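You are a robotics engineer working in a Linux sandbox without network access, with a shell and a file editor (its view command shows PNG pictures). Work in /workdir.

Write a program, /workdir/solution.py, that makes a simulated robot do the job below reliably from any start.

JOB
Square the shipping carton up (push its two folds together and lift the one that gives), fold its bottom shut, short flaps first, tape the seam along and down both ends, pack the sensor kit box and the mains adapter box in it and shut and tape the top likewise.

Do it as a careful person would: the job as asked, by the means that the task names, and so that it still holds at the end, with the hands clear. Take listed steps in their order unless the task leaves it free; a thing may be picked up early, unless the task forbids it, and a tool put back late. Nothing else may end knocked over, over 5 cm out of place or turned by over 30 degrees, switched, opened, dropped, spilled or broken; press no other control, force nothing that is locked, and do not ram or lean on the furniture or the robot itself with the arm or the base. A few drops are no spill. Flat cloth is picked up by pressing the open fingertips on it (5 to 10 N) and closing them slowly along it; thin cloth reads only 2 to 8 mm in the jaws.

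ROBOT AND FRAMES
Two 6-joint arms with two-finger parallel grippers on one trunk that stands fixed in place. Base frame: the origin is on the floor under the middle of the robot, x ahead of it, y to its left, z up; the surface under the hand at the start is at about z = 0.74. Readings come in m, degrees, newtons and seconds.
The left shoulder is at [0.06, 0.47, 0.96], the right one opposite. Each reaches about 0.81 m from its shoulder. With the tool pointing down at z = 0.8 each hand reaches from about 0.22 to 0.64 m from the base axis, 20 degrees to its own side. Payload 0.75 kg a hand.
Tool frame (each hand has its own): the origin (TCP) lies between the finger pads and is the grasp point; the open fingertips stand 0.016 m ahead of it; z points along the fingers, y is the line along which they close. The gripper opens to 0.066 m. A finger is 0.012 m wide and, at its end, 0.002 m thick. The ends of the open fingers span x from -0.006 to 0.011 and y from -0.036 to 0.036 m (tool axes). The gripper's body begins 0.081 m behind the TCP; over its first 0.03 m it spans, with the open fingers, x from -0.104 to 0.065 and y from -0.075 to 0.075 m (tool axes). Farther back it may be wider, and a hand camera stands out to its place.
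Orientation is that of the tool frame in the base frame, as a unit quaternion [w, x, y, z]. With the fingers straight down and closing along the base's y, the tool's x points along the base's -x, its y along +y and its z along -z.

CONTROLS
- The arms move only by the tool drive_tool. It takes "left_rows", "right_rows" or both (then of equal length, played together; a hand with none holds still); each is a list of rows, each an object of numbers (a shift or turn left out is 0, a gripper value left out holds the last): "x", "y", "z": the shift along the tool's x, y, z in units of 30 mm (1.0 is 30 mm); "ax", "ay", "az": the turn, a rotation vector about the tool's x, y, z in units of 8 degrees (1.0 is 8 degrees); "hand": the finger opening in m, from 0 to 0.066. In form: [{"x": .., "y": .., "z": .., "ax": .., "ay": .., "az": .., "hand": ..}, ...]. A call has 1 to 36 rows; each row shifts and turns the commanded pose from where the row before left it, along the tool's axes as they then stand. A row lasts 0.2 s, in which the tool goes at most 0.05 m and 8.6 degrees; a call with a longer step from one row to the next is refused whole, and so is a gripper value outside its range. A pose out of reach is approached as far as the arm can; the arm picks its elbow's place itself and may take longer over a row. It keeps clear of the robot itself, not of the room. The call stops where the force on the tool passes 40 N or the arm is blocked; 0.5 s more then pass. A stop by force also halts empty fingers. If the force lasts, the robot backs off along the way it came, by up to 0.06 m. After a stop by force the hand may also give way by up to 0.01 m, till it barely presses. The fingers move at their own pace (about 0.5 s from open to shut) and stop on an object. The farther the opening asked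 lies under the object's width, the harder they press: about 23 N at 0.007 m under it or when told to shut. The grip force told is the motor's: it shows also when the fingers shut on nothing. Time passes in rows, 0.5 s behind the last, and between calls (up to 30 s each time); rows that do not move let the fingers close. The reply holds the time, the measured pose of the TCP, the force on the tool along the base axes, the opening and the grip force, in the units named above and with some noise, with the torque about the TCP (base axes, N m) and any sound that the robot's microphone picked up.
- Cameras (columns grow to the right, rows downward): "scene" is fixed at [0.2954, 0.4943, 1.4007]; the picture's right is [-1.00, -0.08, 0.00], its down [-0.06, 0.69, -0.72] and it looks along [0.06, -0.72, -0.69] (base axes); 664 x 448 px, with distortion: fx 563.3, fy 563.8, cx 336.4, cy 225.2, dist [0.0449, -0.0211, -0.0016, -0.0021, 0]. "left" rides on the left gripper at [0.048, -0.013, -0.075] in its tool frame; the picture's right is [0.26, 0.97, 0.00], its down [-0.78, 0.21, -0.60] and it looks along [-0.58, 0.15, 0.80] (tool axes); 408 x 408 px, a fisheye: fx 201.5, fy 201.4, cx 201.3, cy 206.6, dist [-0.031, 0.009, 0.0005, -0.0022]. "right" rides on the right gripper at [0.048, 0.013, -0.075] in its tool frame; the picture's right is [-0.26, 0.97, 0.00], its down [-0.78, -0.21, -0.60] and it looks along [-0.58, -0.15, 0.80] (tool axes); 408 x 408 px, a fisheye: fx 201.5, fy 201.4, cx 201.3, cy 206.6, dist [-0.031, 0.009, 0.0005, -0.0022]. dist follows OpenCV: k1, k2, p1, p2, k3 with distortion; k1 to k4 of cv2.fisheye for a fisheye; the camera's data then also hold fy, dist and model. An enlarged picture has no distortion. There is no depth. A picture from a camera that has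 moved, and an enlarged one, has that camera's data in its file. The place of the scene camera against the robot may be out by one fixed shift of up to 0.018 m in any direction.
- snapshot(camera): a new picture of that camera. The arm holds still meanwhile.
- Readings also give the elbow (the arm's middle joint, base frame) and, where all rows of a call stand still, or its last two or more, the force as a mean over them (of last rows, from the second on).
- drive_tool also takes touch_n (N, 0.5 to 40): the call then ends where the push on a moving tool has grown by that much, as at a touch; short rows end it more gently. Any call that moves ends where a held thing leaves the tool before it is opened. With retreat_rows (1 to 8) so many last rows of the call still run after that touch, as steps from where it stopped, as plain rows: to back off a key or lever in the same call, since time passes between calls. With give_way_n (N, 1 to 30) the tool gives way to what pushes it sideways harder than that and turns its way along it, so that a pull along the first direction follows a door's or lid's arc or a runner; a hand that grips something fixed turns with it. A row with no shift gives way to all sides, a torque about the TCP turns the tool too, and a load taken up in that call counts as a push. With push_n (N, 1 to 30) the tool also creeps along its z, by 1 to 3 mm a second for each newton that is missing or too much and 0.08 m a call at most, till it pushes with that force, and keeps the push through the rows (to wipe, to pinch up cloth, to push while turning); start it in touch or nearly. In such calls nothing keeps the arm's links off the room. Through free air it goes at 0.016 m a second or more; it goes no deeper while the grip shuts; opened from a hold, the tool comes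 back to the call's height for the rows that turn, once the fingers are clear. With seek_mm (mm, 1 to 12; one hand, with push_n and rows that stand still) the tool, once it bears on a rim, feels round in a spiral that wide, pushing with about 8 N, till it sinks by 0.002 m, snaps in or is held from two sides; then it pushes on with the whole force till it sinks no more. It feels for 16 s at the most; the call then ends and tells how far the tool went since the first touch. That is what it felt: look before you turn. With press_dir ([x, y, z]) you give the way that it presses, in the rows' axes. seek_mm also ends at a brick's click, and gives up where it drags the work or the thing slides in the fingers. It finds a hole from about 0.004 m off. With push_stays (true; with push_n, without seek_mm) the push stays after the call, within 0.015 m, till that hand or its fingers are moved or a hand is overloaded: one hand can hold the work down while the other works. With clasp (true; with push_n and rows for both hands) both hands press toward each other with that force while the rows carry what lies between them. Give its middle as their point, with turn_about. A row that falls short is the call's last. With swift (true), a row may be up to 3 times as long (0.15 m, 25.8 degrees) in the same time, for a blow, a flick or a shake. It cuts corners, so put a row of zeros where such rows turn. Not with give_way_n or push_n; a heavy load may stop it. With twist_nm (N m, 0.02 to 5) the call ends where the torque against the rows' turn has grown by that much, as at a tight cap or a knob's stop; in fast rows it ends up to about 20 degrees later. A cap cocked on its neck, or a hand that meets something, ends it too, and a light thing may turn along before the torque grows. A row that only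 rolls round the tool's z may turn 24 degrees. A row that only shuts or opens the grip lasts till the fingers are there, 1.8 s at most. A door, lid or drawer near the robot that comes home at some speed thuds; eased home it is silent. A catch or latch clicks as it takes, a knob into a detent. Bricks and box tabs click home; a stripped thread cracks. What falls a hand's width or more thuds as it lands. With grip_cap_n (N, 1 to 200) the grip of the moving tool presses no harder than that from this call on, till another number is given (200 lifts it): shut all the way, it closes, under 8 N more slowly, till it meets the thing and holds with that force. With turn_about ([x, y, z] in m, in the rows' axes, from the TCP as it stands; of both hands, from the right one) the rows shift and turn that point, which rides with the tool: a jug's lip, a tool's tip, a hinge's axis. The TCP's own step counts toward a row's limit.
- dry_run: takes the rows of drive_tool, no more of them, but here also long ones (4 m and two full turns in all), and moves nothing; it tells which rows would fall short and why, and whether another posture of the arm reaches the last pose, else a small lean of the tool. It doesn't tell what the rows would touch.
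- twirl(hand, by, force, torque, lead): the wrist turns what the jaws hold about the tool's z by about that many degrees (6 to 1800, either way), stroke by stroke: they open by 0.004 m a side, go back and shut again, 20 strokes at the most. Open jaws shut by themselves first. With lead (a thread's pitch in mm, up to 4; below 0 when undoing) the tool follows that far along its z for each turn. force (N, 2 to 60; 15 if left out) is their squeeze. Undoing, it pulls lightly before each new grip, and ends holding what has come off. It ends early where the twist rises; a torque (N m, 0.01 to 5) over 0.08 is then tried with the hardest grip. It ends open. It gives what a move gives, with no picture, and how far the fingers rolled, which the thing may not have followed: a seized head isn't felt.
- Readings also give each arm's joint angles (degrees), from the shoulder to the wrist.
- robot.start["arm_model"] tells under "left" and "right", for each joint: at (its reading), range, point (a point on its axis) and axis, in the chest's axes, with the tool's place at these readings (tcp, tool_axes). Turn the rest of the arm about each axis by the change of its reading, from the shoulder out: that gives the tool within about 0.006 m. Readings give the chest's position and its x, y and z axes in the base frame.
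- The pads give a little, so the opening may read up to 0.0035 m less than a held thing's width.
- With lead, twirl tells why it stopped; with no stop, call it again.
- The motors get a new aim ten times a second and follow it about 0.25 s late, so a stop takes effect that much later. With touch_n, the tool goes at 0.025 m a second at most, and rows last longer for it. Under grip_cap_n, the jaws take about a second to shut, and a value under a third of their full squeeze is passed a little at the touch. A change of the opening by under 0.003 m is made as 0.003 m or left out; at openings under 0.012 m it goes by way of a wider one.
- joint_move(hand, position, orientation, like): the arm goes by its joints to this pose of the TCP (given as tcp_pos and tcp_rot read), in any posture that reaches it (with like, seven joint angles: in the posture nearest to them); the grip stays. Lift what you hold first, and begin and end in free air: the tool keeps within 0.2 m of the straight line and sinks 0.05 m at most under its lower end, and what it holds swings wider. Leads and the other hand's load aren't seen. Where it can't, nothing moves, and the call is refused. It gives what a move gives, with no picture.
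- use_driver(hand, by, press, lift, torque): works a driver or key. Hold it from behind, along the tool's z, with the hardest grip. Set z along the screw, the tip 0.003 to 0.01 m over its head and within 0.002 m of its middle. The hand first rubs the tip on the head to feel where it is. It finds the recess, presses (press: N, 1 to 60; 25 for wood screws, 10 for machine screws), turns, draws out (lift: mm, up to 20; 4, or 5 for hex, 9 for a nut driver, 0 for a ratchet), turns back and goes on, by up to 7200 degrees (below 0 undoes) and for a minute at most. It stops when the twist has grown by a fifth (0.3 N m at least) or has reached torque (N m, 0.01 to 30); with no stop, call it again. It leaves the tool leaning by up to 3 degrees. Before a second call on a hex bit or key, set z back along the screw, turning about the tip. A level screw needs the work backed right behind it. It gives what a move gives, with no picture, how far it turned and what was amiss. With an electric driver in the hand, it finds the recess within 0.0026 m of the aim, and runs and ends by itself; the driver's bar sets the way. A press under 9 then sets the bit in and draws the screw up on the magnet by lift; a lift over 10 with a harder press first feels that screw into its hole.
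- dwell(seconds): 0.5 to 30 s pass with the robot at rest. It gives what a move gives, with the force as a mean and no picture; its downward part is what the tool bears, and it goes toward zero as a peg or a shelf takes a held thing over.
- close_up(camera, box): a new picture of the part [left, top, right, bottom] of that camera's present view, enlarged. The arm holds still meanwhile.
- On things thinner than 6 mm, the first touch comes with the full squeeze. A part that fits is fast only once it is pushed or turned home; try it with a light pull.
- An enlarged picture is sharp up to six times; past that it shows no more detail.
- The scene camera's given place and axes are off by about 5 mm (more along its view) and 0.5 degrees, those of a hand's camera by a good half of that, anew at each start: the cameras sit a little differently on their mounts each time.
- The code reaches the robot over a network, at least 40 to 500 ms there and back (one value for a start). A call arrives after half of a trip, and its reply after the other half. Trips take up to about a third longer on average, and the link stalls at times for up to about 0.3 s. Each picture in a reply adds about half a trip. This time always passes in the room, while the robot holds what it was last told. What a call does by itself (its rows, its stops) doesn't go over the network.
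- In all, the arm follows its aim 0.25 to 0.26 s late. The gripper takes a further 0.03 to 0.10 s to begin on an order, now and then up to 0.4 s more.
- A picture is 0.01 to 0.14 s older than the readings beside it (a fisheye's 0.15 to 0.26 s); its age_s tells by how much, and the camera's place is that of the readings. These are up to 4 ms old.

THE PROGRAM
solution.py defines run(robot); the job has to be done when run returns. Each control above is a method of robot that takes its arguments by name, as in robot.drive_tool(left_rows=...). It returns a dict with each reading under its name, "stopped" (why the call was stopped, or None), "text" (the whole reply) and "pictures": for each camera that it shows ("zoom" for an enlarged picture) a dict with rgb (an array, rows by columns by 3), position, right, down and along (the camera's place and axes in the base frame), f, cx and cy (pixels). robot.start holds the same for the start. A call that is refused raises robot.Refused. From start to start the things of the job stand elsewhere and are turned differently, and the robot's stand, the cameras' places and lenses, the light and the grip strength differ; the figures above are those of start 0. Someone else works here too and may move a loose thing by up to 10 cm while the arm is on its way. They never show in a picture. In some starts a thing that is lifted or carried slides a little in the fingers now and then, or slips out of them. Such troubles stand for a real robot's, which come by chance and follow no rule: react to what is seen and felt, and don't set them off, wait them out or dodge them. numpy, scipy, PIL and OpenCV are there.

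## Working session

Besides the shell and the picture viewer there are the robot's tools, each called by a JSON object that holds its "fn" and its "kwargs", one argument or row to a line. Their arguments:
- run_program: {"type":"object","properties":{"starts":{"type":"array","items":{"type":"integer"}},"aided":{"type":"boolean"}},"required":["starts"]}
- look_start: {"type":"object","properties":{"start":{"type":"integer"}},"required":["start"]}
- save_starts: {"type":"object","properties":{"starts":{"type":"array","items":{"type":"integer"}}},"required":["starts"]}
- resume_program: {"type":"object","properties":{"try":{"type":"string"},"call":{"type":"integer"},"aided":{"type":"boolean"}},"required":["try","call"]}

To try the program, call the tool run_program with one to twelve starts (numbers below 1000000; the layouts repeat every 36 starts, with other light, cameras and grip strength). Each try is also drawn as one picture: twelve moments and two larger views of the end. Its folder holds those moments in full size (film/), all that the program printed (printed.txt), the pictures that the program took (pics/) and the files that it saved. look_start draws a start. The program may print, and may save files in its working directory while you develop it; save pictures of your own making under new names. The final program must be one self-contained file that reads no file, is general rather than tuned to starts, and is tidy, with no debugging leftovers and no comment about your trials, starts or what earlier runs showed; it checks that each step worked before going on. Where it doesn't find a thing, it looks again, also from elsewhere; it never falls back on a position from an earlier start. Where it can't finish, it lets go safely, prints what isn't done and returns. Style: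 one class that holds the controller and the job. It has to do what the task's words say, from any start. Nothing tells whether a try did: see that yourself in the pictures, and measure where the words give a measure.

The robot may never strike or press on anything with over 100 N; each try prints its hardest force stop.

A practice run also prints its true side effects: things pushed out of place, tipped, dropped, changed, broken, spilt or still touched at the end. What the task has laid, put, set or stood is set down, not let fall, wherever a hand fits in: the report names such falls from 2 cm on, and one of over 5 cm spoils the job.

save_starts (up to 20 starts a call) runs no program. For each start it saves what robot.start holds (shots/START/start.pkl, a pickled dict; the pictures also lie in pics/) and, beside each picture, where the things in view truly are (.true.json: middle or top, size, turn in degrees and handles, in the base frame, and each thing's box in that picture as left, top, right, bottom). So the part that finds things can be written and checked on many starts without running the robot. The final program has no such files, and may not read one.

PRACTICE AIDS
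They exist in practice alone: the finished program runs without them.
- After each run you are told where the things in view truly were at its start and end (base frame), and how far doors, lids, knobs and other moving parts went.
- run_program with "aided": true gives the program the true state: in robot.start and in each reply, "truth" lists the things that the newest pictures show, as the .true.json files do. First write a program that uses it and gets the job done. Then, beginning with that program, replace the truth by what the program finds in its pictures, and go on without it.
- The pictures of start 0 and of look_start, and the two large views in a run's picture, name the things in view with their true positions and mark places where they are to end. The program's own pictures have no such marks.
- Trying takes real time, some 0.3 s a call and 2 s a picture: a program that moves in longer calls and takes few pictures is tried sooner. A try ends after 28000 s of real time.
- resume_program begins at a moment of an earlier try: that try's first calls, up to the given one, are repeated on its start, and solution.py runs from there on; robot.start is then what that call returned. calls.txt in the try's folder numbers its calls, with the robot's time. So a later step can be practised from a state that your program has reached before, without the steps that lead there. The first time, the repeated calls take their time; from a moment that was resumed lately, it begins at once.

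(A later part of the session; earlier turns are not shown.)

```bash
cd /workdir && cat src/f_tape.py && cat dev/all.py dev/harness.py dev/aid.py go.sh tmp/t1.py
```

```text
class Tape(Job):
    # ---- taping

    def gun_choice(self):
        centre, yaw = self.things[GUN]
        G = turn(2, yaw)
        options = [("right", [(centre + G @ GRASP + Z * up, turn(2, skew) @ G @ GUN_TOOL) for up in (0.07, 0, 0.1)],
                    0.9 ** abs(skew)) for skew in (0, 3, -3, 6, -6, 9, -9)]
        return self.choose(options, [GUN, "handle", "table"], 0.06)

    def hold_gun(self, offset, axes):
        self.gun_in_hand = offset, axes
        self.load["right"] = np.c_[offset + GUN_BALLS[:, :3] @ axes.T, GUN_BALLS[:, 3]]
        self.working_point["right"] = offset + axes @ ROLLER

    def see_gun_in_hand(self):
        """Measure how the gun sits in the fingers."""
        view = dict(self.look("right"), slopes=np.zeros((6, 12)))
        (p, R), (offset, axes) = self.pose("right"), self.gun_in_hand

        def held(v):
            spin = axes @ rotation(np.radians(v[3:]))
            return offset + axes @ (v[:3] + GRASP) - spin @ GRASP, spin

        values, quality = self.locate([view], lambda v: gun_shape(p + R @ held(v)[0], R @ held(v)[1]),
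                                      np.zeros(6), (0.004, 0.001, 0.003, 1.5, 4, 1.5))
        if 'DRAW' in globals(): print('   in hand', values * (1000, 1000, 1000, 1, 1, 1), round(quality, 2))
        if quality > 0.5:
            self.hold_gun(*held(values))

    def take_gun(self):
        for _ in range(4):
            self.approach(self.gun_choice(), grip=0.06)
            if self.recheck(GUN, [self.look("right")]) < 0.02:
                break
        self.note("pick " + GUN)
        way = self.gun_choice()[1]
        self.go(0.015, right=blend(way[0], way[1], 0.6))
        self.settle("right")
        self.go(0.01, right=way[1])
        self.settle("right")
        self.grip(right=0)
        if abs(self.opening("right") - 0.0215) > 0.004:
            self.grip(right=0.06)
            self.go(0.015, right=way[0])
            raise Trouble("the grip on the tape gun missed")
        self.hold_gun(-GUN_TOOL.T @ GRASP, GUN_TOOL.T)
        del self.solids[GUN], self.solids["handle"]
        self.go(0.015, right=way[2])

    def return_gun(self):
        centre, yaw = self.things[GUN]
        offset, axes = self.gun_in_hand
        tools = [(turn(2, yaw + skew) @ axes.T, 0.9 ** abs(skew)) for skew in (0, 3, -3, 6, -6, 9, -9)]
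        options = [("right", [(centre - R @ offset + Z * up, R) for up in (0.08, 0.002, 0.08)], merit) for R, merit in tools]
        load, self.load["right"] = self.load["right"], np.zeros((0, 4))
        choice = self.choose(options, ["table"], 0.06)
        self.load["right"] = load
        way = self.approach(choice)["right"]
        self.go(0.008, right=way[1], push={"right": -2 * Z})
        self.release("right", 0.06)
        self.go(0.015, right=way[2], push={"right": np.zeros(3)})
        self.note_place(GUN, (*centre[:2], bearing(way[0][1] @ axes[:, 0])))

    def roller_at(self, along, up, lean):
        """The right hand's pose with the roller's axle at a place over the seam and the handle leaning ahead."""
        t, w = self.carton[1].T[:2]
        offset, axes = self.gun_in_hand
        tool = rotation(w * np.radians(lean)) @ np.column_stack([-Z, -t, w]) @ axes.T
        return self.spot(along, 0, up) - tool @ (offset + axes @ ROLLER), tool

    def holding_choice(self):
        """A way for the left hand to press both long flaps down, then to move aside and hold the carton by its rim."""
        yaw = self.place[2] + 180
        ways = [[tips_at(self.spot(along, across, HIGH_HINGE + SKIN + up), aim(yaw + swing, pitch))
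                 for along, across, up, swing, pitch in ((0.01, 0, 0.08, 0, first), (0.01, 0, 0.04, 0, first), (0.01, 0, 0, 0, first),
                                                         (0.01, 0, 0.03, 0, first), (0.07, -0.03, 0.048, 0, first),
                                                         (0.055, -0.052, 0.033, -48, 45), (0.055, -0.052, 0, -48, 45),
                                                         (0.055, -0.06, 0.05, -48, 45))] for first in (50, 57, 44)]
        return self.on_carton("left", ways, 0.06, [1, 0.9, 0.8])

    def taping_choice(self):
        return self.on_carton("right", [[self.roller_at(*stage[:3]) for stage in TAPE_ON + TAPE_OFF + TAPE_CLEAR]], 0.02)

    def taping_place(self):
        """The place and turn of the carton at which both arms can best tape it."""
        start, best = self.place.copy(), (0, None)
        sagged = GUN_TOOL.T @ turn(1, 10)
        self.gun_in_hand = -sagged @ GRASP, sagged
        for yaw, y, x in product((125, 118, 132), (-0.15, -0.12, -0.18, -0.09), self.station() + vec(0, 0.025, -0.025)):
            self.place_carton(self.stance, x, y, yaw)
            score = min(self.taping_choice()[3], self.holding_choice()[3], 8)
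            if score > best[0]:
                score = min(score, *(choice[3] for choice in self.carry_choices(start, self.place, 0.01)))
                if 'DRAW' in globals(): print('   station', self.place, round(score, 1))
                best = max(best, (score, (x, y, yaw)), key=lambda option: option[0])
            if best[0] >= 8:
                break
        self.place_carton(self.stance, *start)
        if best[1] is None:
            raise Trouble("no room to tape the carton")
        return best[1]

    def roll(self, stages):
        t = self.carton[1][:, 0]
        for along, up, lean, ahead, upward in stages:
            self.go(0.006, right=self.roller_at(along, up, lean), push={"right": ahead * t + upward * Z})
            self.note(f"roll {along} {up} {lean}")

    def tape(self):
        """Lay one strip up the right end, along the seam and down the left end, and cut it there."""
        hold = self.approach(self.holding_choice(), grip=0.06)["left"]
        self.go(0.01, left=hold[1])
        self.go(0.008, left=hold[2], push={"left": -12 * Z})
        self.place_carton(self.stance, *self.place, near=90, far=90)
        self.note("held")
        self.take_gun()
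        self.approach(self.taping_choice(), exactly=False)
        self.heard = ""
        self.see_gun_in_hand()
        self.go(right=self.roller_at(*TAPE_ON[0][:3]))
        self.settle("right")
        self.roll(TAPE_ON[1:])
        self.go(0.015, left=hold[3], push={"left": np.zeros(3)})
        self.go(0.015, {"left": 0}, left=hold[4:6])
        self.go(0.008, left=hold[6], push={"left": -11 * Z})
        self.roll(TAPE_OFF)
        self.mark('laid')
        self.cut()

    def cut(self):
        for stage in TAPE_CUT:
            self.roll([stage])
            if "snap" in self.heard:
                break
        self.roll(TAPE_CLEAR)
        self.shift(0.015, left=Z * 0.05)
for f in ('src/a_geom','src/b_see','src/c_arm','src/d_sight','src/e_job','src/f_tape','dev/harness','dev/aid'): exec(compile(open(f'/workdir/{f}.py').read(),f'/workdir/{f}.py','exec'))
import traceback
class D(Aid,DevMixin,Tape):
    def steps(d):
        def fold(p): d.fold_short_flaps(p); d.fold_long_flaps(p)
        return [('survey',d.survey),('parkA',lambda:d.park(ADAPTER)),('parkK',lambda:d.park(KIT)),('lined',d.line_up_pack),('popped',d.square_up),('stood',d.stand_up),
          ('centred',lambda:d.carry((d.station(),0,90),0.025)),('short1',lambda:d.fold_short_flaps(False)),('shut1',lambda:d.fold_long_flaps(False)),('carried1',lambda:d.carry(d.taping_place())),('taped1',d.tape),('back1',lambda:(d.return_gun(),d.see_carton())),
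          ('carried2',lambda:d.carry((d.station(),0,90))),('flipped',d.turn_over),('splayed',d.splay_long_flaps),('A',lambda:(d.pack(ADAPTER),d.see_carton())),('K',lambda:(d.pack(KIT),d.see_carton())),
          ('shut2',lambda:fold(True)),('carried3',lambda:d.carry(d.taping_place())),('taped2',d.tape),('back2',lambda:(d.return_gun(),d.see_carton()))]
    def do(d,after=None,upto=None):
        S=d.steps(); N=[n for n,_ in S]
        try:
            for n,f in S[N.index(after)+1 if after else 0:N.index(upto)+1 if upto else None]: f(); d.mark(n)
        except Exception: print(''.join(traceback.format_exc().splitlines(True)[-9:])); d.save()
# dev-only helpers, exec'd after the src files
import pickle,glob,os,sys,time
np.set_printoptions(precision=4,suppress=True,linewidth=220)
OUT=[]
def DRAW(views,counts,D,M):
  k=0; OUT.clear()
  for view,n in zip(views,counts):
    im=cv2.resize(np.clip(view['colour'][:,:,::-1]-12,0,255).astype('u1'),None,fx=2,fy=2,interpolation=cv2.INTER_CUBIC)
    if n:
      for (a,b,_),nn,dd,mm in zip(*view['drawn'],D[k:k+n],M[k:k+n]):
        a,b=(a*0.75+b*0.25+nn*dd+0.25)*2,(b*0.75+a*0.25+nn*dd+0.25)*2
        cv2.line(im,tuple((a*16).astype(int)),tuple((b*16).astype(int)),(0,255,0) if mm>0.3 else (255,0,255),1,cv2.LINE_AA,4)
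    OUT.append(im); k+=n
TN={GUN:'red tape gun'}
def packtruth(T):
    b=T['shipping carton back wall']['centre']; l=T['shipping carton left wall']['centre']
    y=bearing(vec(*b)-l); c=vec(*b)-heading(y)*0.075
    return vec(c[0],c[1],y)
class DevMixin:
    _n=0
    def dev_init(s,src=None):
        s._truth={}; s._marks={}; s._views=[]; s._note(s.robot.start); s._t0=time.time()
        if src:
            M=pickle.load(open(glob.glob(f'/workdir/runs/{src}*/marks.pkl')[0],'rb')); t=min(M,key=lambda k:abs(k-s.robot.start['time_s']))
            print('restored',M[t]['_name'],t,s.robot.start['time_s']); s.__dict__.update(pickle.loads(M[t]['d'])); s._marks={k:v for k,v in M.items() if k<=t}
            pickle.dump(s._marks,open('marks.pkl','wb'))
    def _note(s,r):
        for t in r.get('truth',[]) or []: s._truth[t['name']]=dict(t,_n=s._n)
    def call(s,name,**k):
        s._n+=1
        r=super().call(name,**k); s._note(r)
        ex=[l for l in r['text'].split('\n') if l and not l.startswith(('time_s','left_','right_','chest','left joints allow','right joints allow','stops so far')) and name not in ('close_up','snapshot','dry_run','joint_move')]
        if ex and not (all(l.startswith('heard: rip') and 'snap' not in l for l in ex)): print(f'  !![{s._n}]',' / '.join(ex)[:200])
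        return r
    def look(s,hand):
        v=super().look(hand); v['n']=s._n
        s._views.append(dict(v,colour=np.clip(v['colour']-12+0.5,0,255).astype('u1'),truth=dict(s._truth),stance=getattr(s,'stance',None)))
        return v
    def save(s): pickle.dump(s._views,open('views.pkl','wb'))
    def mark(s,name):
        d={k:v for k,v in s.__dict__.items() if k not in('robot','state','_marks','_views','_t0')}; d['_w']={h:s.opening(h) for h in HANDS}
        s._marks[s.state['time_s']]={'_name':name,'d':pickle.dumps(d)}
        pickle.dump(s._marks,open('marks.pkl','wb')); s.save(); print(f'== MARK {name} call {s._n} t={s.state["time_s"]} real={time.time()-s._t0:.0f}')
    def show(s,tag='',hs=HANDS):
        for h in ([hs] if isinstance(hs,str) else hs):
            p,R=s.pose(h); pc,Rc=s.goal(h)
            print(f"[{s._n}] {tag} {h[0]} tip={s.tips(h).round(3)} dp={((p-pc)*1000).round()} F={np.round(s.state[h+'_force'])} w={s.opening(h)} q={s.joints(h).round()}")
    def T(s,k): return s._truth['shipping carton '+k] if 'shipping carton '+k in s._truth else s._truth[k]
    def tbox(s):
        W={k:s._truth.get(f'shipping carton {k} wall') for k in('left','right','back')}
        if not (W['left'] and W['right']): return np.zeros(3),0
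        a,b=vec(*W['left']['centre']),vec(*W['right']['centre'])
        return (a+b)/2,bearing(a-b)
    def fl(s,tag='',snap=True):
        if 'truth' not in s.state and not s._truth: return
        if snap: s.call('snapshot',camera='scene')
        g=lambda k:s._truth.get('shipping carton '+k,{}).get('now',-99)
        c,y=s.tbox()
        part='top' if getattr(s,'stance','')=='upright' else 'bottom'
        print(f"[{s._n}] {tag} wall {g('left wall'):.0f}",*[f"{k[0]}{g(f'{k} {part} flap'):.0f}" for k in('left','right','front','back')],f"c={c.round(3)} yaw={y:.0f} tilt={s._truth.get('shipping carton',{}).get('tilt')}",end='')
    def true_place(s,name):
        if name==PACK: return packtruth(s._truth)
        t=s._truth[TN.get(name,name)]; return vec(*(t['handles'][0] if name==GUN else t['centre'])[:2],t['yaw'])
    def err(s,name):
        try:
            c,y=s.things[name]; t=s.true_place(name); return f"{name[:6]} err {((c[:2]-t[:2])*1000).round()} {wrap(y-t[2],180 if name in BOXES else 360):.1f}"
        except KeyError: return name+' ?'
    def zoom(s,P,half=70,cam='scene'):
        sys.path.insert(0,'/workdir/dev'); import lib
        if cam!='scene' or not hasattr(s,'_scene'):
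            c=s.call('snapshot',camera=cam)['pictures'][cam]
            if cam=='scene': s._scene=c
        else: c=s._scene
        H,W=c['rgb'].shape[:2]; u=lib.project(c,np.array(P))[0]; hx=half*W/H
        u=np.clip(u,[hx,half],[W-1-hx,H-1-half])
        return s.call('close_up',camera=cam,box=[int(b) for b in (u[0]-hx,u[1]-half,u[0]+hx,u[1]+half)])['pictures']['zoom']
class Aid:
    verbose=()
    use_truth=True
    def note(s,tag):
        if tag.startswith('pick '): print('  ',s.err(tag[5:])); return
        if tag=='pack': print('  ',s.err(PACK),s.things[PACK][0][:2],round(s.things[PACK][1])); return
        if not any(tag.startswith(v) for v in s.verbose): return
        if tag.startswith('roll'): return s.true_roller(tag)
        s.fl(tag); print('      ',*[f"{h[0]} dp={((s.pose(h)[0]-s.goal(h)[0])*1000).round()} F={np.round(s.state[h+'_force'])} w={s.opening(h)}" for h in HANDS])
        if tag.startswith('lower'): b=s._truth[tag[6:]]; print('    box',((vec(*b['centre'])-s.carton[0])@s.carton[1]*1000).round(),b['tilt'])
    def true_carton(s,stance=None,T=None,near=None):
        T=T or s._truth; stance=stance or s.stance; near=s.place[2] if near is None else near
        g=lambda k,f='centre':np.array(T['shipping carton '+k][f])
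        t=g('left wall')-g('right wall'); c=(g('left wall')+g('right wall'))/2; yaw=bearing(t)
        swap=abs(wrap(yaw-near))>90; yaw=near+wrap(yaw-near,180)
        part='top' if stance=='upright' else 'bottom'
        a={k:float(T.get(f'shipping carton {k} {part} flap',{}).get('now',np.nan)) for k in('left','right','front','back')}
        front=(g('back wall')-c)@heading(yaw+90)<0 if stance!='lying' else True
        b=g('back wall')-c; sh=np.degrees(np.arcsin(np.clip(b@heading(yaw)/WIDE,-1,1)))*(-1 if front else 1)
        return vec(c[0],c[1],yaw,sh,a['right' if swap else 'left'],a['left' if swap else 'right'],a['front' if front else 'back'],a['back' if front else 'front'])
    def seen(s,values,quality,guess):
        for i,im in enumerate(OUT): cv2.imwrite(f'fit{s._n}_{i}.png',im)
        try: t=s.true_carton()
        except KeyError: print(f'[{s._n}] carton',s.stance,values.round(3),round(quality,2)); return
        if 'OFFLINE' in globals(): s.place_carton(s.stance,*guess[:4],**dict(zip(FLAPS,guess[4:]))); return
        k=vec(1000,1000,1,1,1,1,1,1)
        print(f'[{s._n}] carton',s.stance,'true',t.round(3)[:2],t[2:].round(),'guess-',((guess-t)*k).round(),'fit-',((values-t)*k).round(),round(quality,2))
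        s._views[-1]['carton']=(s.stance,guess,t)
        if s.use_truth and (np.abs((values-t)*k)[:3].max()>6 or abs(values-t)[3]>8):
            print('    USING TRUTH'); t=np.where(np.isnan(t),guess,t); s.place_carton(s.stance,*t[:4],**dict(zip(FLAPS,t[4:])))
    def true_roller(s,tag=''):
        s.call('snapshot',camera='scene'); g=s.T('red tape gun'); H=vec(*g['handles'][0]); p,R=s.pose('right'); G=R@s.gun_in_hand[1]
        a=G@unit((0.0933,0.0172,0)); b=unit(vec(*g['centre'])-H); G2=rotation(np.cross(a,b))@G
        r=H+G2@ROLLER; nom=p+R@s.working_point['right']; c,y=s.tbox(); C=turn(2,s.place[2]+wrap(y-s.place[2],180))
        print(f'[{s._n}]',tag,'true',((r-c)@C*1000).round(),'read',((nom-s.carton[0])@s.carton[1]*1000).round(),'F',np.round(vec(*s.state['right_force'])@C),'carton',((c-s.carton[0])@C*1000).round(),round(wrap(y-s.place[2],180)))
#!/bin/bash
# go.sh SRC AFTER UPTO [verbose] [extra python]
cat > /workdir/solution.py <<F
exec(open('/workdir/dev/all.py').read())
def run(robot):
    d=D(robot); d.dev_init(${1:+'$1'}); d.verbose=tuple('$4'.split())
    $5
    d.do(${2:+'$2'}${2:+ }$( [ -z "$2" ] && echo None ),${3:+'$3'}$( [ -z "$3" ] && echo None ))
    $6
F
mkdir -p /workdir/hist; cat /workdir/src/*.py > /workdir/hist/$(date +%d%H%M%S).py
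import pickle,glob
exec(open('/workdir/dev/all.py').read())
class F: start=pickle.load(open('/workdir/shots/0/start.pkl','rb'))
def load(run,name):
    d=D(F); M=pickle.load(open(glob.glob(f'/workdir/runs/{run}*/marks.pkl')[0],'rb')); t=[k for k in M if M[k]['_name']==name][-1]; d.__dict__.update(pickle.loads(M[t]['d'])); return d
```

```bash
cd /workdir && cat src/e_job.py
```

```text
class Job(Sight):
    def __init__(self, robot):
        super().__init__(robot)
        self.stance, self.flaps, self.shear = "flat", dict.fromkeys(FLAPS, 0.0), 0.0

    def station(self):
        return float(np.clip(0.39, self.edge + 0.11, self.edge + 0.21))

    # ---- the two boxes

    def grips_on(self, name):
        centre, yaw = self.things[name]
        tools = [(aim(yaw + back, pitch, roll), 1 + pitch / 45) for back in (0, 180) for pitch in (90, 76, 62, 48)
                 for roll in (0, 180)]
        return [(h, [(centre + Z * up - R[:, 2] * off, R) for up, off in ((0.012, 0.08), (0.012, 0), (0.07, 0))], merit)
                for h in HANDS for R, merit in tools]

    def pick(self, name, grips):
        """Lift a box by the best of the grips that `grips(name)` offers; gives the hand and the box's pose in it."""
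        for _ in range(4):
            choice = self.choose(grips(name), [name], 0.066)
            hand, way = choice[:2]
            before, yaw = self.things[name]
            self.approach(choice, grip=0.066)
            if self.recheck(name, [self.look(hand)]) < 0.02:
                break
        else:
            raise Trouble(f"the {name} doesn't stay put")
        self.note("pick " + name)
        centre, now = self.things[name]
        swing = turn(2, wrap(now - yaw, 180))
        way = [(centre + swing @ (p - before), swing @ R) for p, R in way]
        self.go(0.015, **{hand: blend(way[0], way[1], 0.6)})
        self.settle(hand)
        self.go(0.01, **{hand: way[1]})
        self.grip(**{hand: 0.03})
        p, R = self.pose(hand)
        if abs(self.opening(hand) - BOXES[name][1]) > 0.005:
            self.grip(**{hand: 0.066})
            self.go(0.015, **{hand: way[0]})
            raise Trouble(f"the grip on the {name} missed")
        offset, axes = R.T @ (centre - p) * (1, 0, 1), way[1][1].T @ turn(2, now)
        self.load[hand] = np.array([(*(offset + axes[:, 0] * a), 0.032) for a in (-0.03, 0, 0.03)])
        del self.solids[name]
        self.go(0.012, **{hand: way[2]})
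        return hand, offset, axes

    def release(self, hand, width=0.066):
        self.grip(**{hand: width})
        self.load[hand], self.working_point[hand] = np.zeros((0, 4)), TIP * Z

    def draw_nearer(self, name):
        """Draw a box that can't be gripped where it lies into the open, with a fingertip on its lid."""
        centre, yaw = self.things[name]
        pull = 0.08 * unit(vec(self.station(), 0.05, centre[2]) - centre)
        options = []
        for h in HANDS:
            point = centre + Z * 0.02 + heading(yaw) * 0.015 * np.sign(heading(yaw) @ pull)
            for swing, pitch, roll in product((0, -25, 25), (47, 55, 70), (90, -90)):
                R = aim(bearing(point - self.shoulder[h]) + swing, pitch, roll)
                moves = (Z * 0.04, 0 * Z, pull, pull + Z * 0.05)
                options.append((h, [tips_at(point + move, R) for move in moves], 1))
        (hand, way), = self.approach(self.choose(options, [name], 0), grip=0).items()
        self.go(0.008, push={hand: -5 * Z}, **{hand: way[1]})
        self.go(0.008, **{hand: way[2]})
        self.go(0.012, push={hand: np.zeros(3)}, **{hand: way[3]})
        self.note_place(name, (*(centre + pull)[:2], yaw))
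        self.shift(0.02, {hand: 0.066}, **{hand: -0.06 * way[3][1][:, 2]})
        self.find(name, [self.look(hand)])

    def park(self, name):
        """Set a box aside on the robot's deck, which clears the table and brings it within the left hand's reach."""
        for _ in range(3):
            if self.choose(self.grips_on(name), [name], 0.066)[3] > 3:
                break
            self.draw_nearer(name)
        hand, offset, axes = self.pick(name, self.grips_on)
        spot = vec(0.10, 0.08, DECK + 0.02) if name == ADAPTER else vec(0.09, -0.02, DECK + 0.02)
        options = [(hand, [(spot + Z * up - R @ offset, R) for up in (0.06, 0.003, 0.07)], 1)
                   for yaw in range(0, 360, 30) for R in [turn(2, yaw) @ axes.T]]
        load, self.load[hand] = self.load[hand], np.zeros((0, 4))
        choice = self.choose(options)
        self.load[hand] = load
        way = self.approach(choice)[hand]
        self.go(0.008, **{hand: way[1]})
        self.release(hand)
        self.go(0.015, **{hand: way[2]})
        self.note_place(name, (*spot[:2], bearing(way[0][1] @ axes[:, 0])), DECK)
        self.stand_by(hand)

    # ---- opening the carton

    def see_pack(self):
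        centre = self.things[PACK][0]
        attitudes = [(yaw, pitch) for pitch in (70, 58) for yaw in (55, 30, 80)]
        return self.recheck(PACK, [self.watch("right", centre, attitudes, 0.24)])

    def line_up_pack(self):
        """Slide the flat carton to the middle of the table, its folds to the left and right, under two fingertips."""
        goals = [vec(self.station(), y, TABLE + 0.007) for y in (-0.06, -0.03, 0, 0.03, 0.06)]
        goal = max(goals, key=lambda goal: min(10, *(choice[3] for choice in self.opening_choices(goal + Y * -0.015, -90, 54))))
        for _ in range(7):
            self.see_pack()
            self.note("pack")
            centre, yaw = self.things[PACK]
            move, swing = goal - centre, np.clip(wrap(-90 - yaw), -40, 40)
            if np.linalg.norm(move) < 0.025 and abs(swing) < 5:
                return
            choices = []
            for h in HANDS:
                options = []
                for turned, pitch, roll in product((0, 25, -25, 50), (75, 62, 50), (90, -90)):
                    out = heading(SIDE[h] * (90 + turned) - swing / 2)
                    arm = out * min((0.14, 0.085) / (abs(out @ turn(2, yaw))[:2] + 1e-6)) + Z * 0.001
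                    points = [centre + arm + Z * 0.045, centre + arm]
                    points += [goal + turn(2, swing * share) @ arm for share in (0, 0.5, 1)]
                    R = aim(bearing(goal + arm - self.shoulder[h]), pitch, roll)
                    if points[1][0] > self.edge + 0.02:
                        options.append((h, [tips_at(p, R) for p in points + [points[-1] + Z * 0.05]], 1 - abs(turned) / 100))
                choices.append(self.choose(options, [PACK, "table"], 0))
            ways = self.approach(*choices, grip=0)
            self.go(0.008, push={h: -5 * Z for h in HANDS}, **{h: ways[h][1] for h in HANDS})
            self.go(0.01, **{h: ways[h][2:-1] for h in HANDS})
            self.go(0.012, push={h: np.zeros(3) for h in HANDS}, **{h: ways[h][-1] for h in HANDS})
            self.note_place(PACK, (*goal[:2], yaw + swing))
            self.stand_by("left")
        raise Trouble("the flat carton doesn't slide into place")

    def opening_choices(self, centre, yaw, pitch):
        """Ways for the left hand to stop its fold, and for the right one to lift the other about the crease under it."""
        u, base = heading(yaw), vec(*centre[:2], TABLE)
        stops = [(-0.197, 0.06), (-0.197, 0.001), (-0.172, 0.001), (-0.22, 0.008), (-0.27, 0.04)]
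        lifts = [(0.194, 0.06, pitch), (0.194, 0.011 * heading(pitch)[0], pitch), (0.194, 0.011 * heading(pitch)[0], pitch)]
        lifts += [(*((0.04, 0.002) + 0.154 * heading(angle)[:2]), np.interp(angle, (12, 55, 110), (pitch, 78, 88))) for angle, _ in OPENING]
        lifts.append((0.035, 0.195, 86))
        left = [("left", [tips_at(base + u * s + Z * up, aim(yaw, 40, roll)) for s, up in stops], 1) for roll in (90, -90)]
        right = [("right", [tips_at(base + u * s + Z * up, aim(yaw + 180, p)) for s, up, p in lifts], 1)]
        return self.choose(left, [PACK, "table"], 0), self.choose(right, [PACK, "table"], 0.03)

    def square_up(self, pitch=58):
        """Push the folds together and lift the right one, which gives, until the walls stand past the square.

        With its heel on the table, a finger at this pitch meets the fold on its crease, where the least force does."""
        centre, yaw = self.things[PACK]
        u, free = heading(yaw), {h: np.zeros(3) for h in HANDS}
        left, right = self.opening_choices(centre, yaw, pitch)
        ways = {**self.approach(right, grip=0.03), **self.approach(left, grip=0)}
        self.go(0.008, push={h: -4 * Z for h in HANDS}, **{h: (way[1][0] - Z * 0.002, way[1][1]) for h, way in ways.items()})
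        rise = {h: self.pose(h)[0][2] - way[1][0][2] + 0.0012 for h, way in ways.items()}
        stop, lift = ([(p + Z * rise[h], R) for p, R in ways[h]] for h in HANDS)
        self.go(push=free, left=stop[1], right=lift[1])
        self.settle(*HANDS, within=0.001)
        self.note(f"pop rise {rise}")
        self.go(0.003, left=stop[2])
        self.go(push={"left": 4 * u, "right": -4 * u}, left=[stop[2]] * 6, right=lift[2])
        spans = []
        for k, (angle, force) in enumerate(OPENING):
            along, up, _ = force * heading(angle)
            poses = {"left": stop[2]} if k < 8 else {}
            self.go(0.008, push={"left": max(along, 1) * u - Z, "right": -along * u - up * Z}, right=lift[k + 3], **poses)
            spans.append(np.linalg.norm(self.tips("left") - self.tips("right")))
            self.note(f"pop {angle} {spans[-1]:.3f}")
            if spans[0] < 0.345 or (k == 4 and spans[4] > spans[1] - 0.01):
                self.go(0.01, push={"left": 3 * u - Z, "right": -3 * u}, left=stop[2], right=lift[3])
                self.go(0.01, push=free, left=stop[1::-1], right=[blend(lift[1], lift[0], 0.2), lift[0]])
                raise Trouble("the flat carton doesn't open")
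            if k == 7:
                self.go(0.015, push={"left": free["left"]}, left=stop[-2:])
        self.go(0.02, push=free, right=lift[-1])
        del self.solids[PACK]
        self.place_carton("lying", *(centre - u * 0.03)[:2], yaw + 180, 20)
        self.see_carton(0.012, 12)

    # ---- the opened carton

    def spot(self, along=0.0, across=0.0, up=0.0):
        """A point of the carton: along its seam to the left, across it to the near side, and up from its middle."""
        return self.carton[0] + self.carton[1] @ vec(along, across, up)

    def place_carton(self, stance, x, y, yaw, shear=0.0, **flaps):
        self.stance, self.place, self.shear = stance, vec(x, y, yaw), shear
        self.flaps.update(flaps)
        self.carton = centre, C = carton_frame(stance, x, y, yaw, shear if stance == "lying" else 0)
        if stance == "lying":
            self.solids["carton"] = block(centre, (2 * (LONG + abs(C[:, 1] @ C[:, 0]) * WIDE), 0.25, 2 * (centre[2] - TABLE)), turn(2, yaw))
            return
        top = centre[2] + HIGH_HINGE
        self.solids["carton"] = block((x, y, (top + TABLE) / 2), (2 * (LONG + SKIN), 2 * (WIDE + SKIN), top - TABLE), C)
        for name, angle in self.flaps.items():
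            hinge, axes = flap_frame(name, angle)
            size = (2 * abs(axes[:, 0] @ (LONG, WIDE, 0)), FLAP, 2 * SKIN)
            self.solids[name] = block(centre + C @ (hinge + axes[:, 1] * FLAP / 2), size, C @ axes)

    def carton_views(self):
        point = vec(*self.carton[0][:2], max(self.carton[0][2], 0.83))
        return [self.watch(h, point, [(-SIDE[h] * yaw, pitch) for pitch in (50, 60, 42) for yaw in (55, 40, 70)], 0.27)
                for h in HANDS]

    def see_carton(self, spread=0.008, shear=3, flaps=8, views=None):
        """Fit the carton's place and flaps to what the hands see, searching around if it isn't where it was."""
        views = views or self.carton_views()
        shape = carton_shape(self.stance)
        guess = np.r_[self.place, self.shear, list(self.flaps.values())]
        spreads = np.r_[spread, spread, 400 * spread, shear, [flaps] * 4]
        values, quality = self.locate(views, shape, guess, spreads)
        self.place_carton(self.stance, *values[:4], **dict(zip(FLAPS, values[4:])))
        self.seen(values, quality, guess)

    def clasp_ways(self, end, rolls, tool_roll, contact, pitches, gaps=(0.035, 0.035)):
        """Both hands' poses for clasping the short walls and rolling the carton over about its seam to a new place."""
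        first, last = self.place[2], end[2]
        start = vec(*self.place[:2], MIDDLE_HEIGHT[self.stance])
        finish = vec(*end[:2], MIDDLE_HEIGHT["inverted" if self.stance == "lying" else "upright"] + 0.003)
        a, b = (centre + turn(2, yaw) @ turn(0, roll) @ contact for centre, yaw, roll in zip((start, finish), (first, last), rolls))
        middle = vec(*(a + b)[:2] / 2, 0.915)
        stages = [(a + Z * 0.03, first, 0, gaps), (a, first, 0, gaps), (a, first, 0, (0, 0)), (a + Z * 0.04, first, 0, (0, 0))]
        stages += [(middle, (first + last) / 2, share, (0, 0)) for share in np.linspace(0, 1, 7)]
        stages += [(b + Z * 0.03, last, 1, (0, 0)), (b, last, 1, (0, 0)), (b, last, 1, (0.035, 0.035)), (b + Z * 0.05, last, 1, (0.05, 0.05))]
        ways = {h: [] for h in HANDS}
        for point, yaw, share, offs in stages:
            C = turn(2, yaw) @ turn(0, rolls[0] + (rolls[1] - rolls[0]) * share)
            pitch = pitches[0] + (pitches[1] - pitches[0]) * (1 - np.cos(np.pi * share)) / 2
            for h, off in zip(HANDS, offs):
                tool = C @ aim(90 + 90 * SIDE[h], pitch, tool_roll)
                ways[h].append(tips_at(point + C[:, 0] * SIDE[h] * (LONG + SKIN + off), tool))
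        return ways

    def clasp(self, choices, width, force):
        """Go through both hands' ways, pressing the fingertips on the short walls from the third pose on."""
        ways = self.approach(*choices, grip=width)
        count = len(ways["left"])
        for k in range(1, count):
            along = unit(ways["left"][k][0] - ways["right"][k][0]) * force * (2 <= k < count - 2)
            self.go(0.008 if k in (2, count - 3) else 0.016, push={h: -SIDE[h] * along for h in HANDS},
                    **{h: ways[h][k] for h in HANDS})
            if k in (2, 3, count - 4, count - 3): self.note(f"clasp {k}")

    def on_carton(self, hand, ways, width, merits=None):
        options = [(hand, way, merit) for way, merit in zip(ways, merits or [1] * len(ways))]
        return self.choose(options, ["carton", *FLAPS], width)

    def from_above(self, hand, ways, width, merits):
        return self.on_carton(hand, [[(way[0][0] + Z * 0.05, way[0][1])] + way for way in ways], width, merits)

    def descend(self, *choices, grip):
        """Bring hands down along ways that were chosen from above, and give the rest of these ways by hand."""
        ways = {h: way[1:] for h, way in self.approach(*choices, grip=grip, exactly=False).items()}
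        self.go(0.015, **{h: way[0] for h, way in ways.items()})
        self.settle(*ways)
        return ways

    def stand_up(self):
        """Clasp the lying carton square and stand it on its top flaps."""
        lean = WIDE * np.sin(np.radians(self.shear))
        self.place[:2] += heading(self.place[2])[:2] * lean
        end = (self.station(), 0.0, 90)
        ways = self.clasp_ways(end, (-90, 0), 0, vec(0, -0.014, 0), (0, 0), (0.02, 0.025 + 2 * lean))
        self.clasp([self.on_carton(h, [ways[h]], 0.05) for h in HANDS], 0.05, 8)
        self.place_carton("inverted", *end)
        self.see_carton(0.012, 8)

    def turn_over(self):
        end = (self.station(), 0.0, 90)
        options = [self.clasp_ways(end, (0, roll), tool_roll, vec(0, 0, -0.018), (8, -8))
                   for roll in (180, -180) for tool_roll in (180, 0)]
        choices = max(([self.on_carton(h, [ways[h]], 0.05) for h in HANDS] for ways in options),
                      key=lambda pair: min(choice[3] for choice in pair))
        self.clasp(choices, 0.05, 6)
        self.place_carton("upright", *end, **dict.fromkeys(FLAPS, 0.0))
        self.see_carton(0.012)

    def carry_choices(self, start, end, lift):
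        stages = [(0, 0.03, 0.04), (0, 0, 0.03), (0, 0, 0)] + [(share, lift, 0) for share in np.linspace(0, 1, 4)]
        stages += [(1, 0.001, 0), (1, 0.001, 0.03), (1, 0.04, 0.05)]
        frames = [(*carton_frame(self.stance, *(start + (end - start) * share)), up, off) for share, up, off in stages]
        return [self.on_carton(h, [[tips_at(p + C @ (SIDE[h] * (LONG + SKIN + off), 0, 0.015 + up), C @ aim(90 + 90 * SIDE[h], pitch, roll))
                                    for p, C, up, off in frames] for pitch in (15, 25, 35, 45) for roll in (90, -90)], 0)
                for h in HANDS]

    def carry(self, end, within=0.012):
        """Move the carton between two fingertips to a place (x, y, yaw); once it is packed, it slides."""
        for _ in range(3):
            if np.linalg.norm((self.place - end) * (1, 1, 0.003)) < within:
                return
            self.clasp(self.carry_choices(self.place, vec(*end), 0.015 * (self.stance == "inverted")), 0, 4.5)
            self.place_carton(self.stance, *end)
            self.see_carton()

    # ---- flaps

    def on_flap(self, name, angle, radius, off=0.0):
        """A point off the outer face of an upper flap that is folded in by `angle`, and the way to push it in."""
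        hinge, axes = flap_frame(name, angle)
        return self.spot(*(hinge + axes @ (0, radius, SKIN + off))), -self.carton[1] @ axes[:, 2]

    def crease_choice(self, hand):
        """A way to fold a short flap right down with one finger and pinch it against its wall, so that it stays."""
        t, w = self.carton[1].T[:2]
        out = t * SIDE[hand]
        stages = [(self.flaps[hand], 0.035, 22)] + [(a, 0.002, lean) for a, lean in zip(SHORT_FOLD, (22, 20, 16, 12, 8, 8))]
        ways = []
        for pitch in (72, 64):
            way = []
            for angle, off, lean in stages:
                R = rotation(np.cross(Z, out) * np.radians(lean)) @ aim(bearing(-w), pitch)
                finger = R[:, 1] * np.sign(R[:, 1] @ out) * 0.034
                way.append(tips_at(self.on_flap(hand, angle, 0.045, off)[0] - w * 0.035 + finger, R))
            pinch = tips_at(self.spot(SIDE[hand] * (LONG - 0.002), -0.035, LOW_HINGE - 0.024), R)
            ways.append(way + [pinch, (pinch[0] + Z * 0.07 + out * 0.015, R), (pinch[0] + Z * 0.13 + out * 0.06, R)])
        return self.from_above(hand, ways, 0.066, [1, 0.8])

    def flap_choice(self, hand, name, stages):
        """A way for closed fingertips, coming from their own side, through (angle, distance off) stages at a flap."""
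        t, w = self.carton[1].T[:2]
        if name in HANDS:
            points = [self.on_flap(name, angle, 0.042, off)[0] - 0.035 * w for angle, off in stages]
        else:
            points = [self.on_flap(name, angle, 0.056, off)[0] + SIDE[hand] * t * np.interp(angle, (-40, 0, 70), (0, -0.012, 0.004))
                      for angle, off in stages]
        attitudes = list(product((0, 15, -15), (52, 44, 62))) if name in ("near", "far") else list(product((0, 12, -12), (42, 34)))
        rolls = (0,) if name in ("near", "far") else (90, -90)
        ways = [[tips_at(p, aim(bearing(-SIDE[hand] * t) + swing, pitch, roll)) for p in points]
                for swing, pitch in attitudes for roll in rolls]
        return self.from_above(hand, ways, 0, [0.97 ** k for k in range(len(ways))])

    def fold(self, ways, names, angles, force=3.0):
        """Go on through the hands' ways, each hand pushing its flap in through its row of angles."""
        for k in range(len(next(iter(angles.values())))):
            self.go(0.01, push={h: force * self.on_flap(names[h], min(angles[h][k], 90), 0)[1] for h in names},
                    **{h: ways[h][k + 1] for h in names})
            self.note(f"fold-{list(names.values())[0]} {k}")

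    def fold_short_flaps(self, packed):
        """Fold the short flaps in. Over the boxes the right one can't be creased, so its hand goes on holding it."""
        creasing = HANDS[:1] if packed else HANDS
        angles = {h: SHORT_FOLD if h in creasing else (0, 25, 50, 75, 90, 98) for h in HANDS}
        ways = {}
        for h in HANDS:
            stages = [(self.flaps[h], 0.035)] + [(a, 0.001) for a in angles[h]]
            choice = self.crease_choice(h) if h in creasing else self.flap_choice(h, h, stages)
            ways.update(self.descend(choice, grip=0.066 * (h in creasing)))
        self.fold(ways, {h: h for h in HANDS}, angles, 4)
        self.note("short down")
        self.go(0.01, push={h: np.zeros(3) for h in creasing}, **{h: ways[h][-3] for h in creasing})
        self.grip(**{h: 0.004 for h in creasing})
        self.note("pinched")
        self.grip(**{h: 0.066 for h in creasing})
        self.go(0.02, **{h: ways[h][-2:] for h in creasing})
        self.place_carton(self.stance, *self.place, left=104, right=104)
        if not packed:
            self.see_carton()

    def long_flap_choice(self, hand):
        name = "near" if hand == "left" else "far"
        angles = np.linspace(min(self.flaps[name], 20), 93, 7)
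        stages = [(angles[0], 0.03)] + [(a, 0.003) for a in angles] + [(65, 0.004), (40, 0.015), (25, 0.05)]
        return name, angles, self.flap_choice(hand, name, stages)

    def fold_long_flaps(self, packed):
        """Fold the long flaps down. They spring back halfway, where they still keep the short ones in."""
        ways = {}
        for hands in (["left"], ["right"]) if packed else (HANDS,):
            if hands == ["right"]:
                self.shift(0.015, right=0.03 * Z - 0.07 * self.carton[1][:, 0])
            names, angles, choices = zip(*map(self.long_flap_choice, hands))
            ways.update(self.descend(*choices, grip=0))
            self.fold(ways, dict(zip(hands, names)), dict(zip(hands, angles)))
            self.place_carton(self.stance, *self.place, **dict.fromkeys(names, 90))
            self.note("long down")
        self.go(0.012, push={h: np.zeros(3) for h in HANDS}, **{h: ways[h][-3:] for h in HANDS})
        self.place_carton(self.stance, *self.place, near=48, far=48)
        self.see_carton()

    def splay_long_flaps(self):
        """Bend the long flaps outwards, so that a hand fits into the carton."""
        names, angles = {"left": "near", "right": "far"}, (0, -25, -50, -72)
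        stages = [(0, -0.03)] + [(a, -0.007) for a in angles] + [(-25, -0.03)]
        t = self.carton[1][:, 0]
        ways = self.descend(*(self.flap_choice(h, names[h], stages) for h in HANDS), grip=0)
        self.fold(ways, names, {h: angles for h in HANDS}, -2.5)
        self.go(0.012, push={h: np.zeros(3) for h in HANDS}, **{h: ways[h][-1] for h in HANDS})
        self.shift(0.02, **{h: Z * 0.06 + SIDE[h] * 0.02 * t for h in HANDS})
        self.place_carton(self.stance, *self.place, near=-26, far=-26)
        self.see_carton()

    # ---- packing

    def deck_grips(self, name):
        centre, yaw = self.things[name]
        return [("left", [(centre + Z * up, aim(yaw + back, 83)) for up in (0.09, 0.021, 0.08)], 1) for back in (0, 180)]

    def pack(self, name):
        """Take a box from the deck and set it down in the carton, across the seam."""
        _, offset, _ = self.pick(name, self.deck_grips)
        w = self.carton[1][:, 1]
        way = []
        for along, height, lean in SET_DOWN[name]:
            R = rotation(w * np.radians(lean)) @ aim(bearing(-w), 83)
            way.append((vec(*self.spot(along)[:2], TABLE + height) - R @ offset, R))
        load, self.load["left"] = self.load["left"], np.zeros((0, 4))
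        choice = self.on_carton("left", [way], 0.066)
        self.load["left"] = load
        self.approach(choice)
        for pose in way[1:]:
            self.go(0.008, left=pose)
            self.note("lower " + name)
        self.release("left")
        self.go(0.01, left=way[-2::-1])
```

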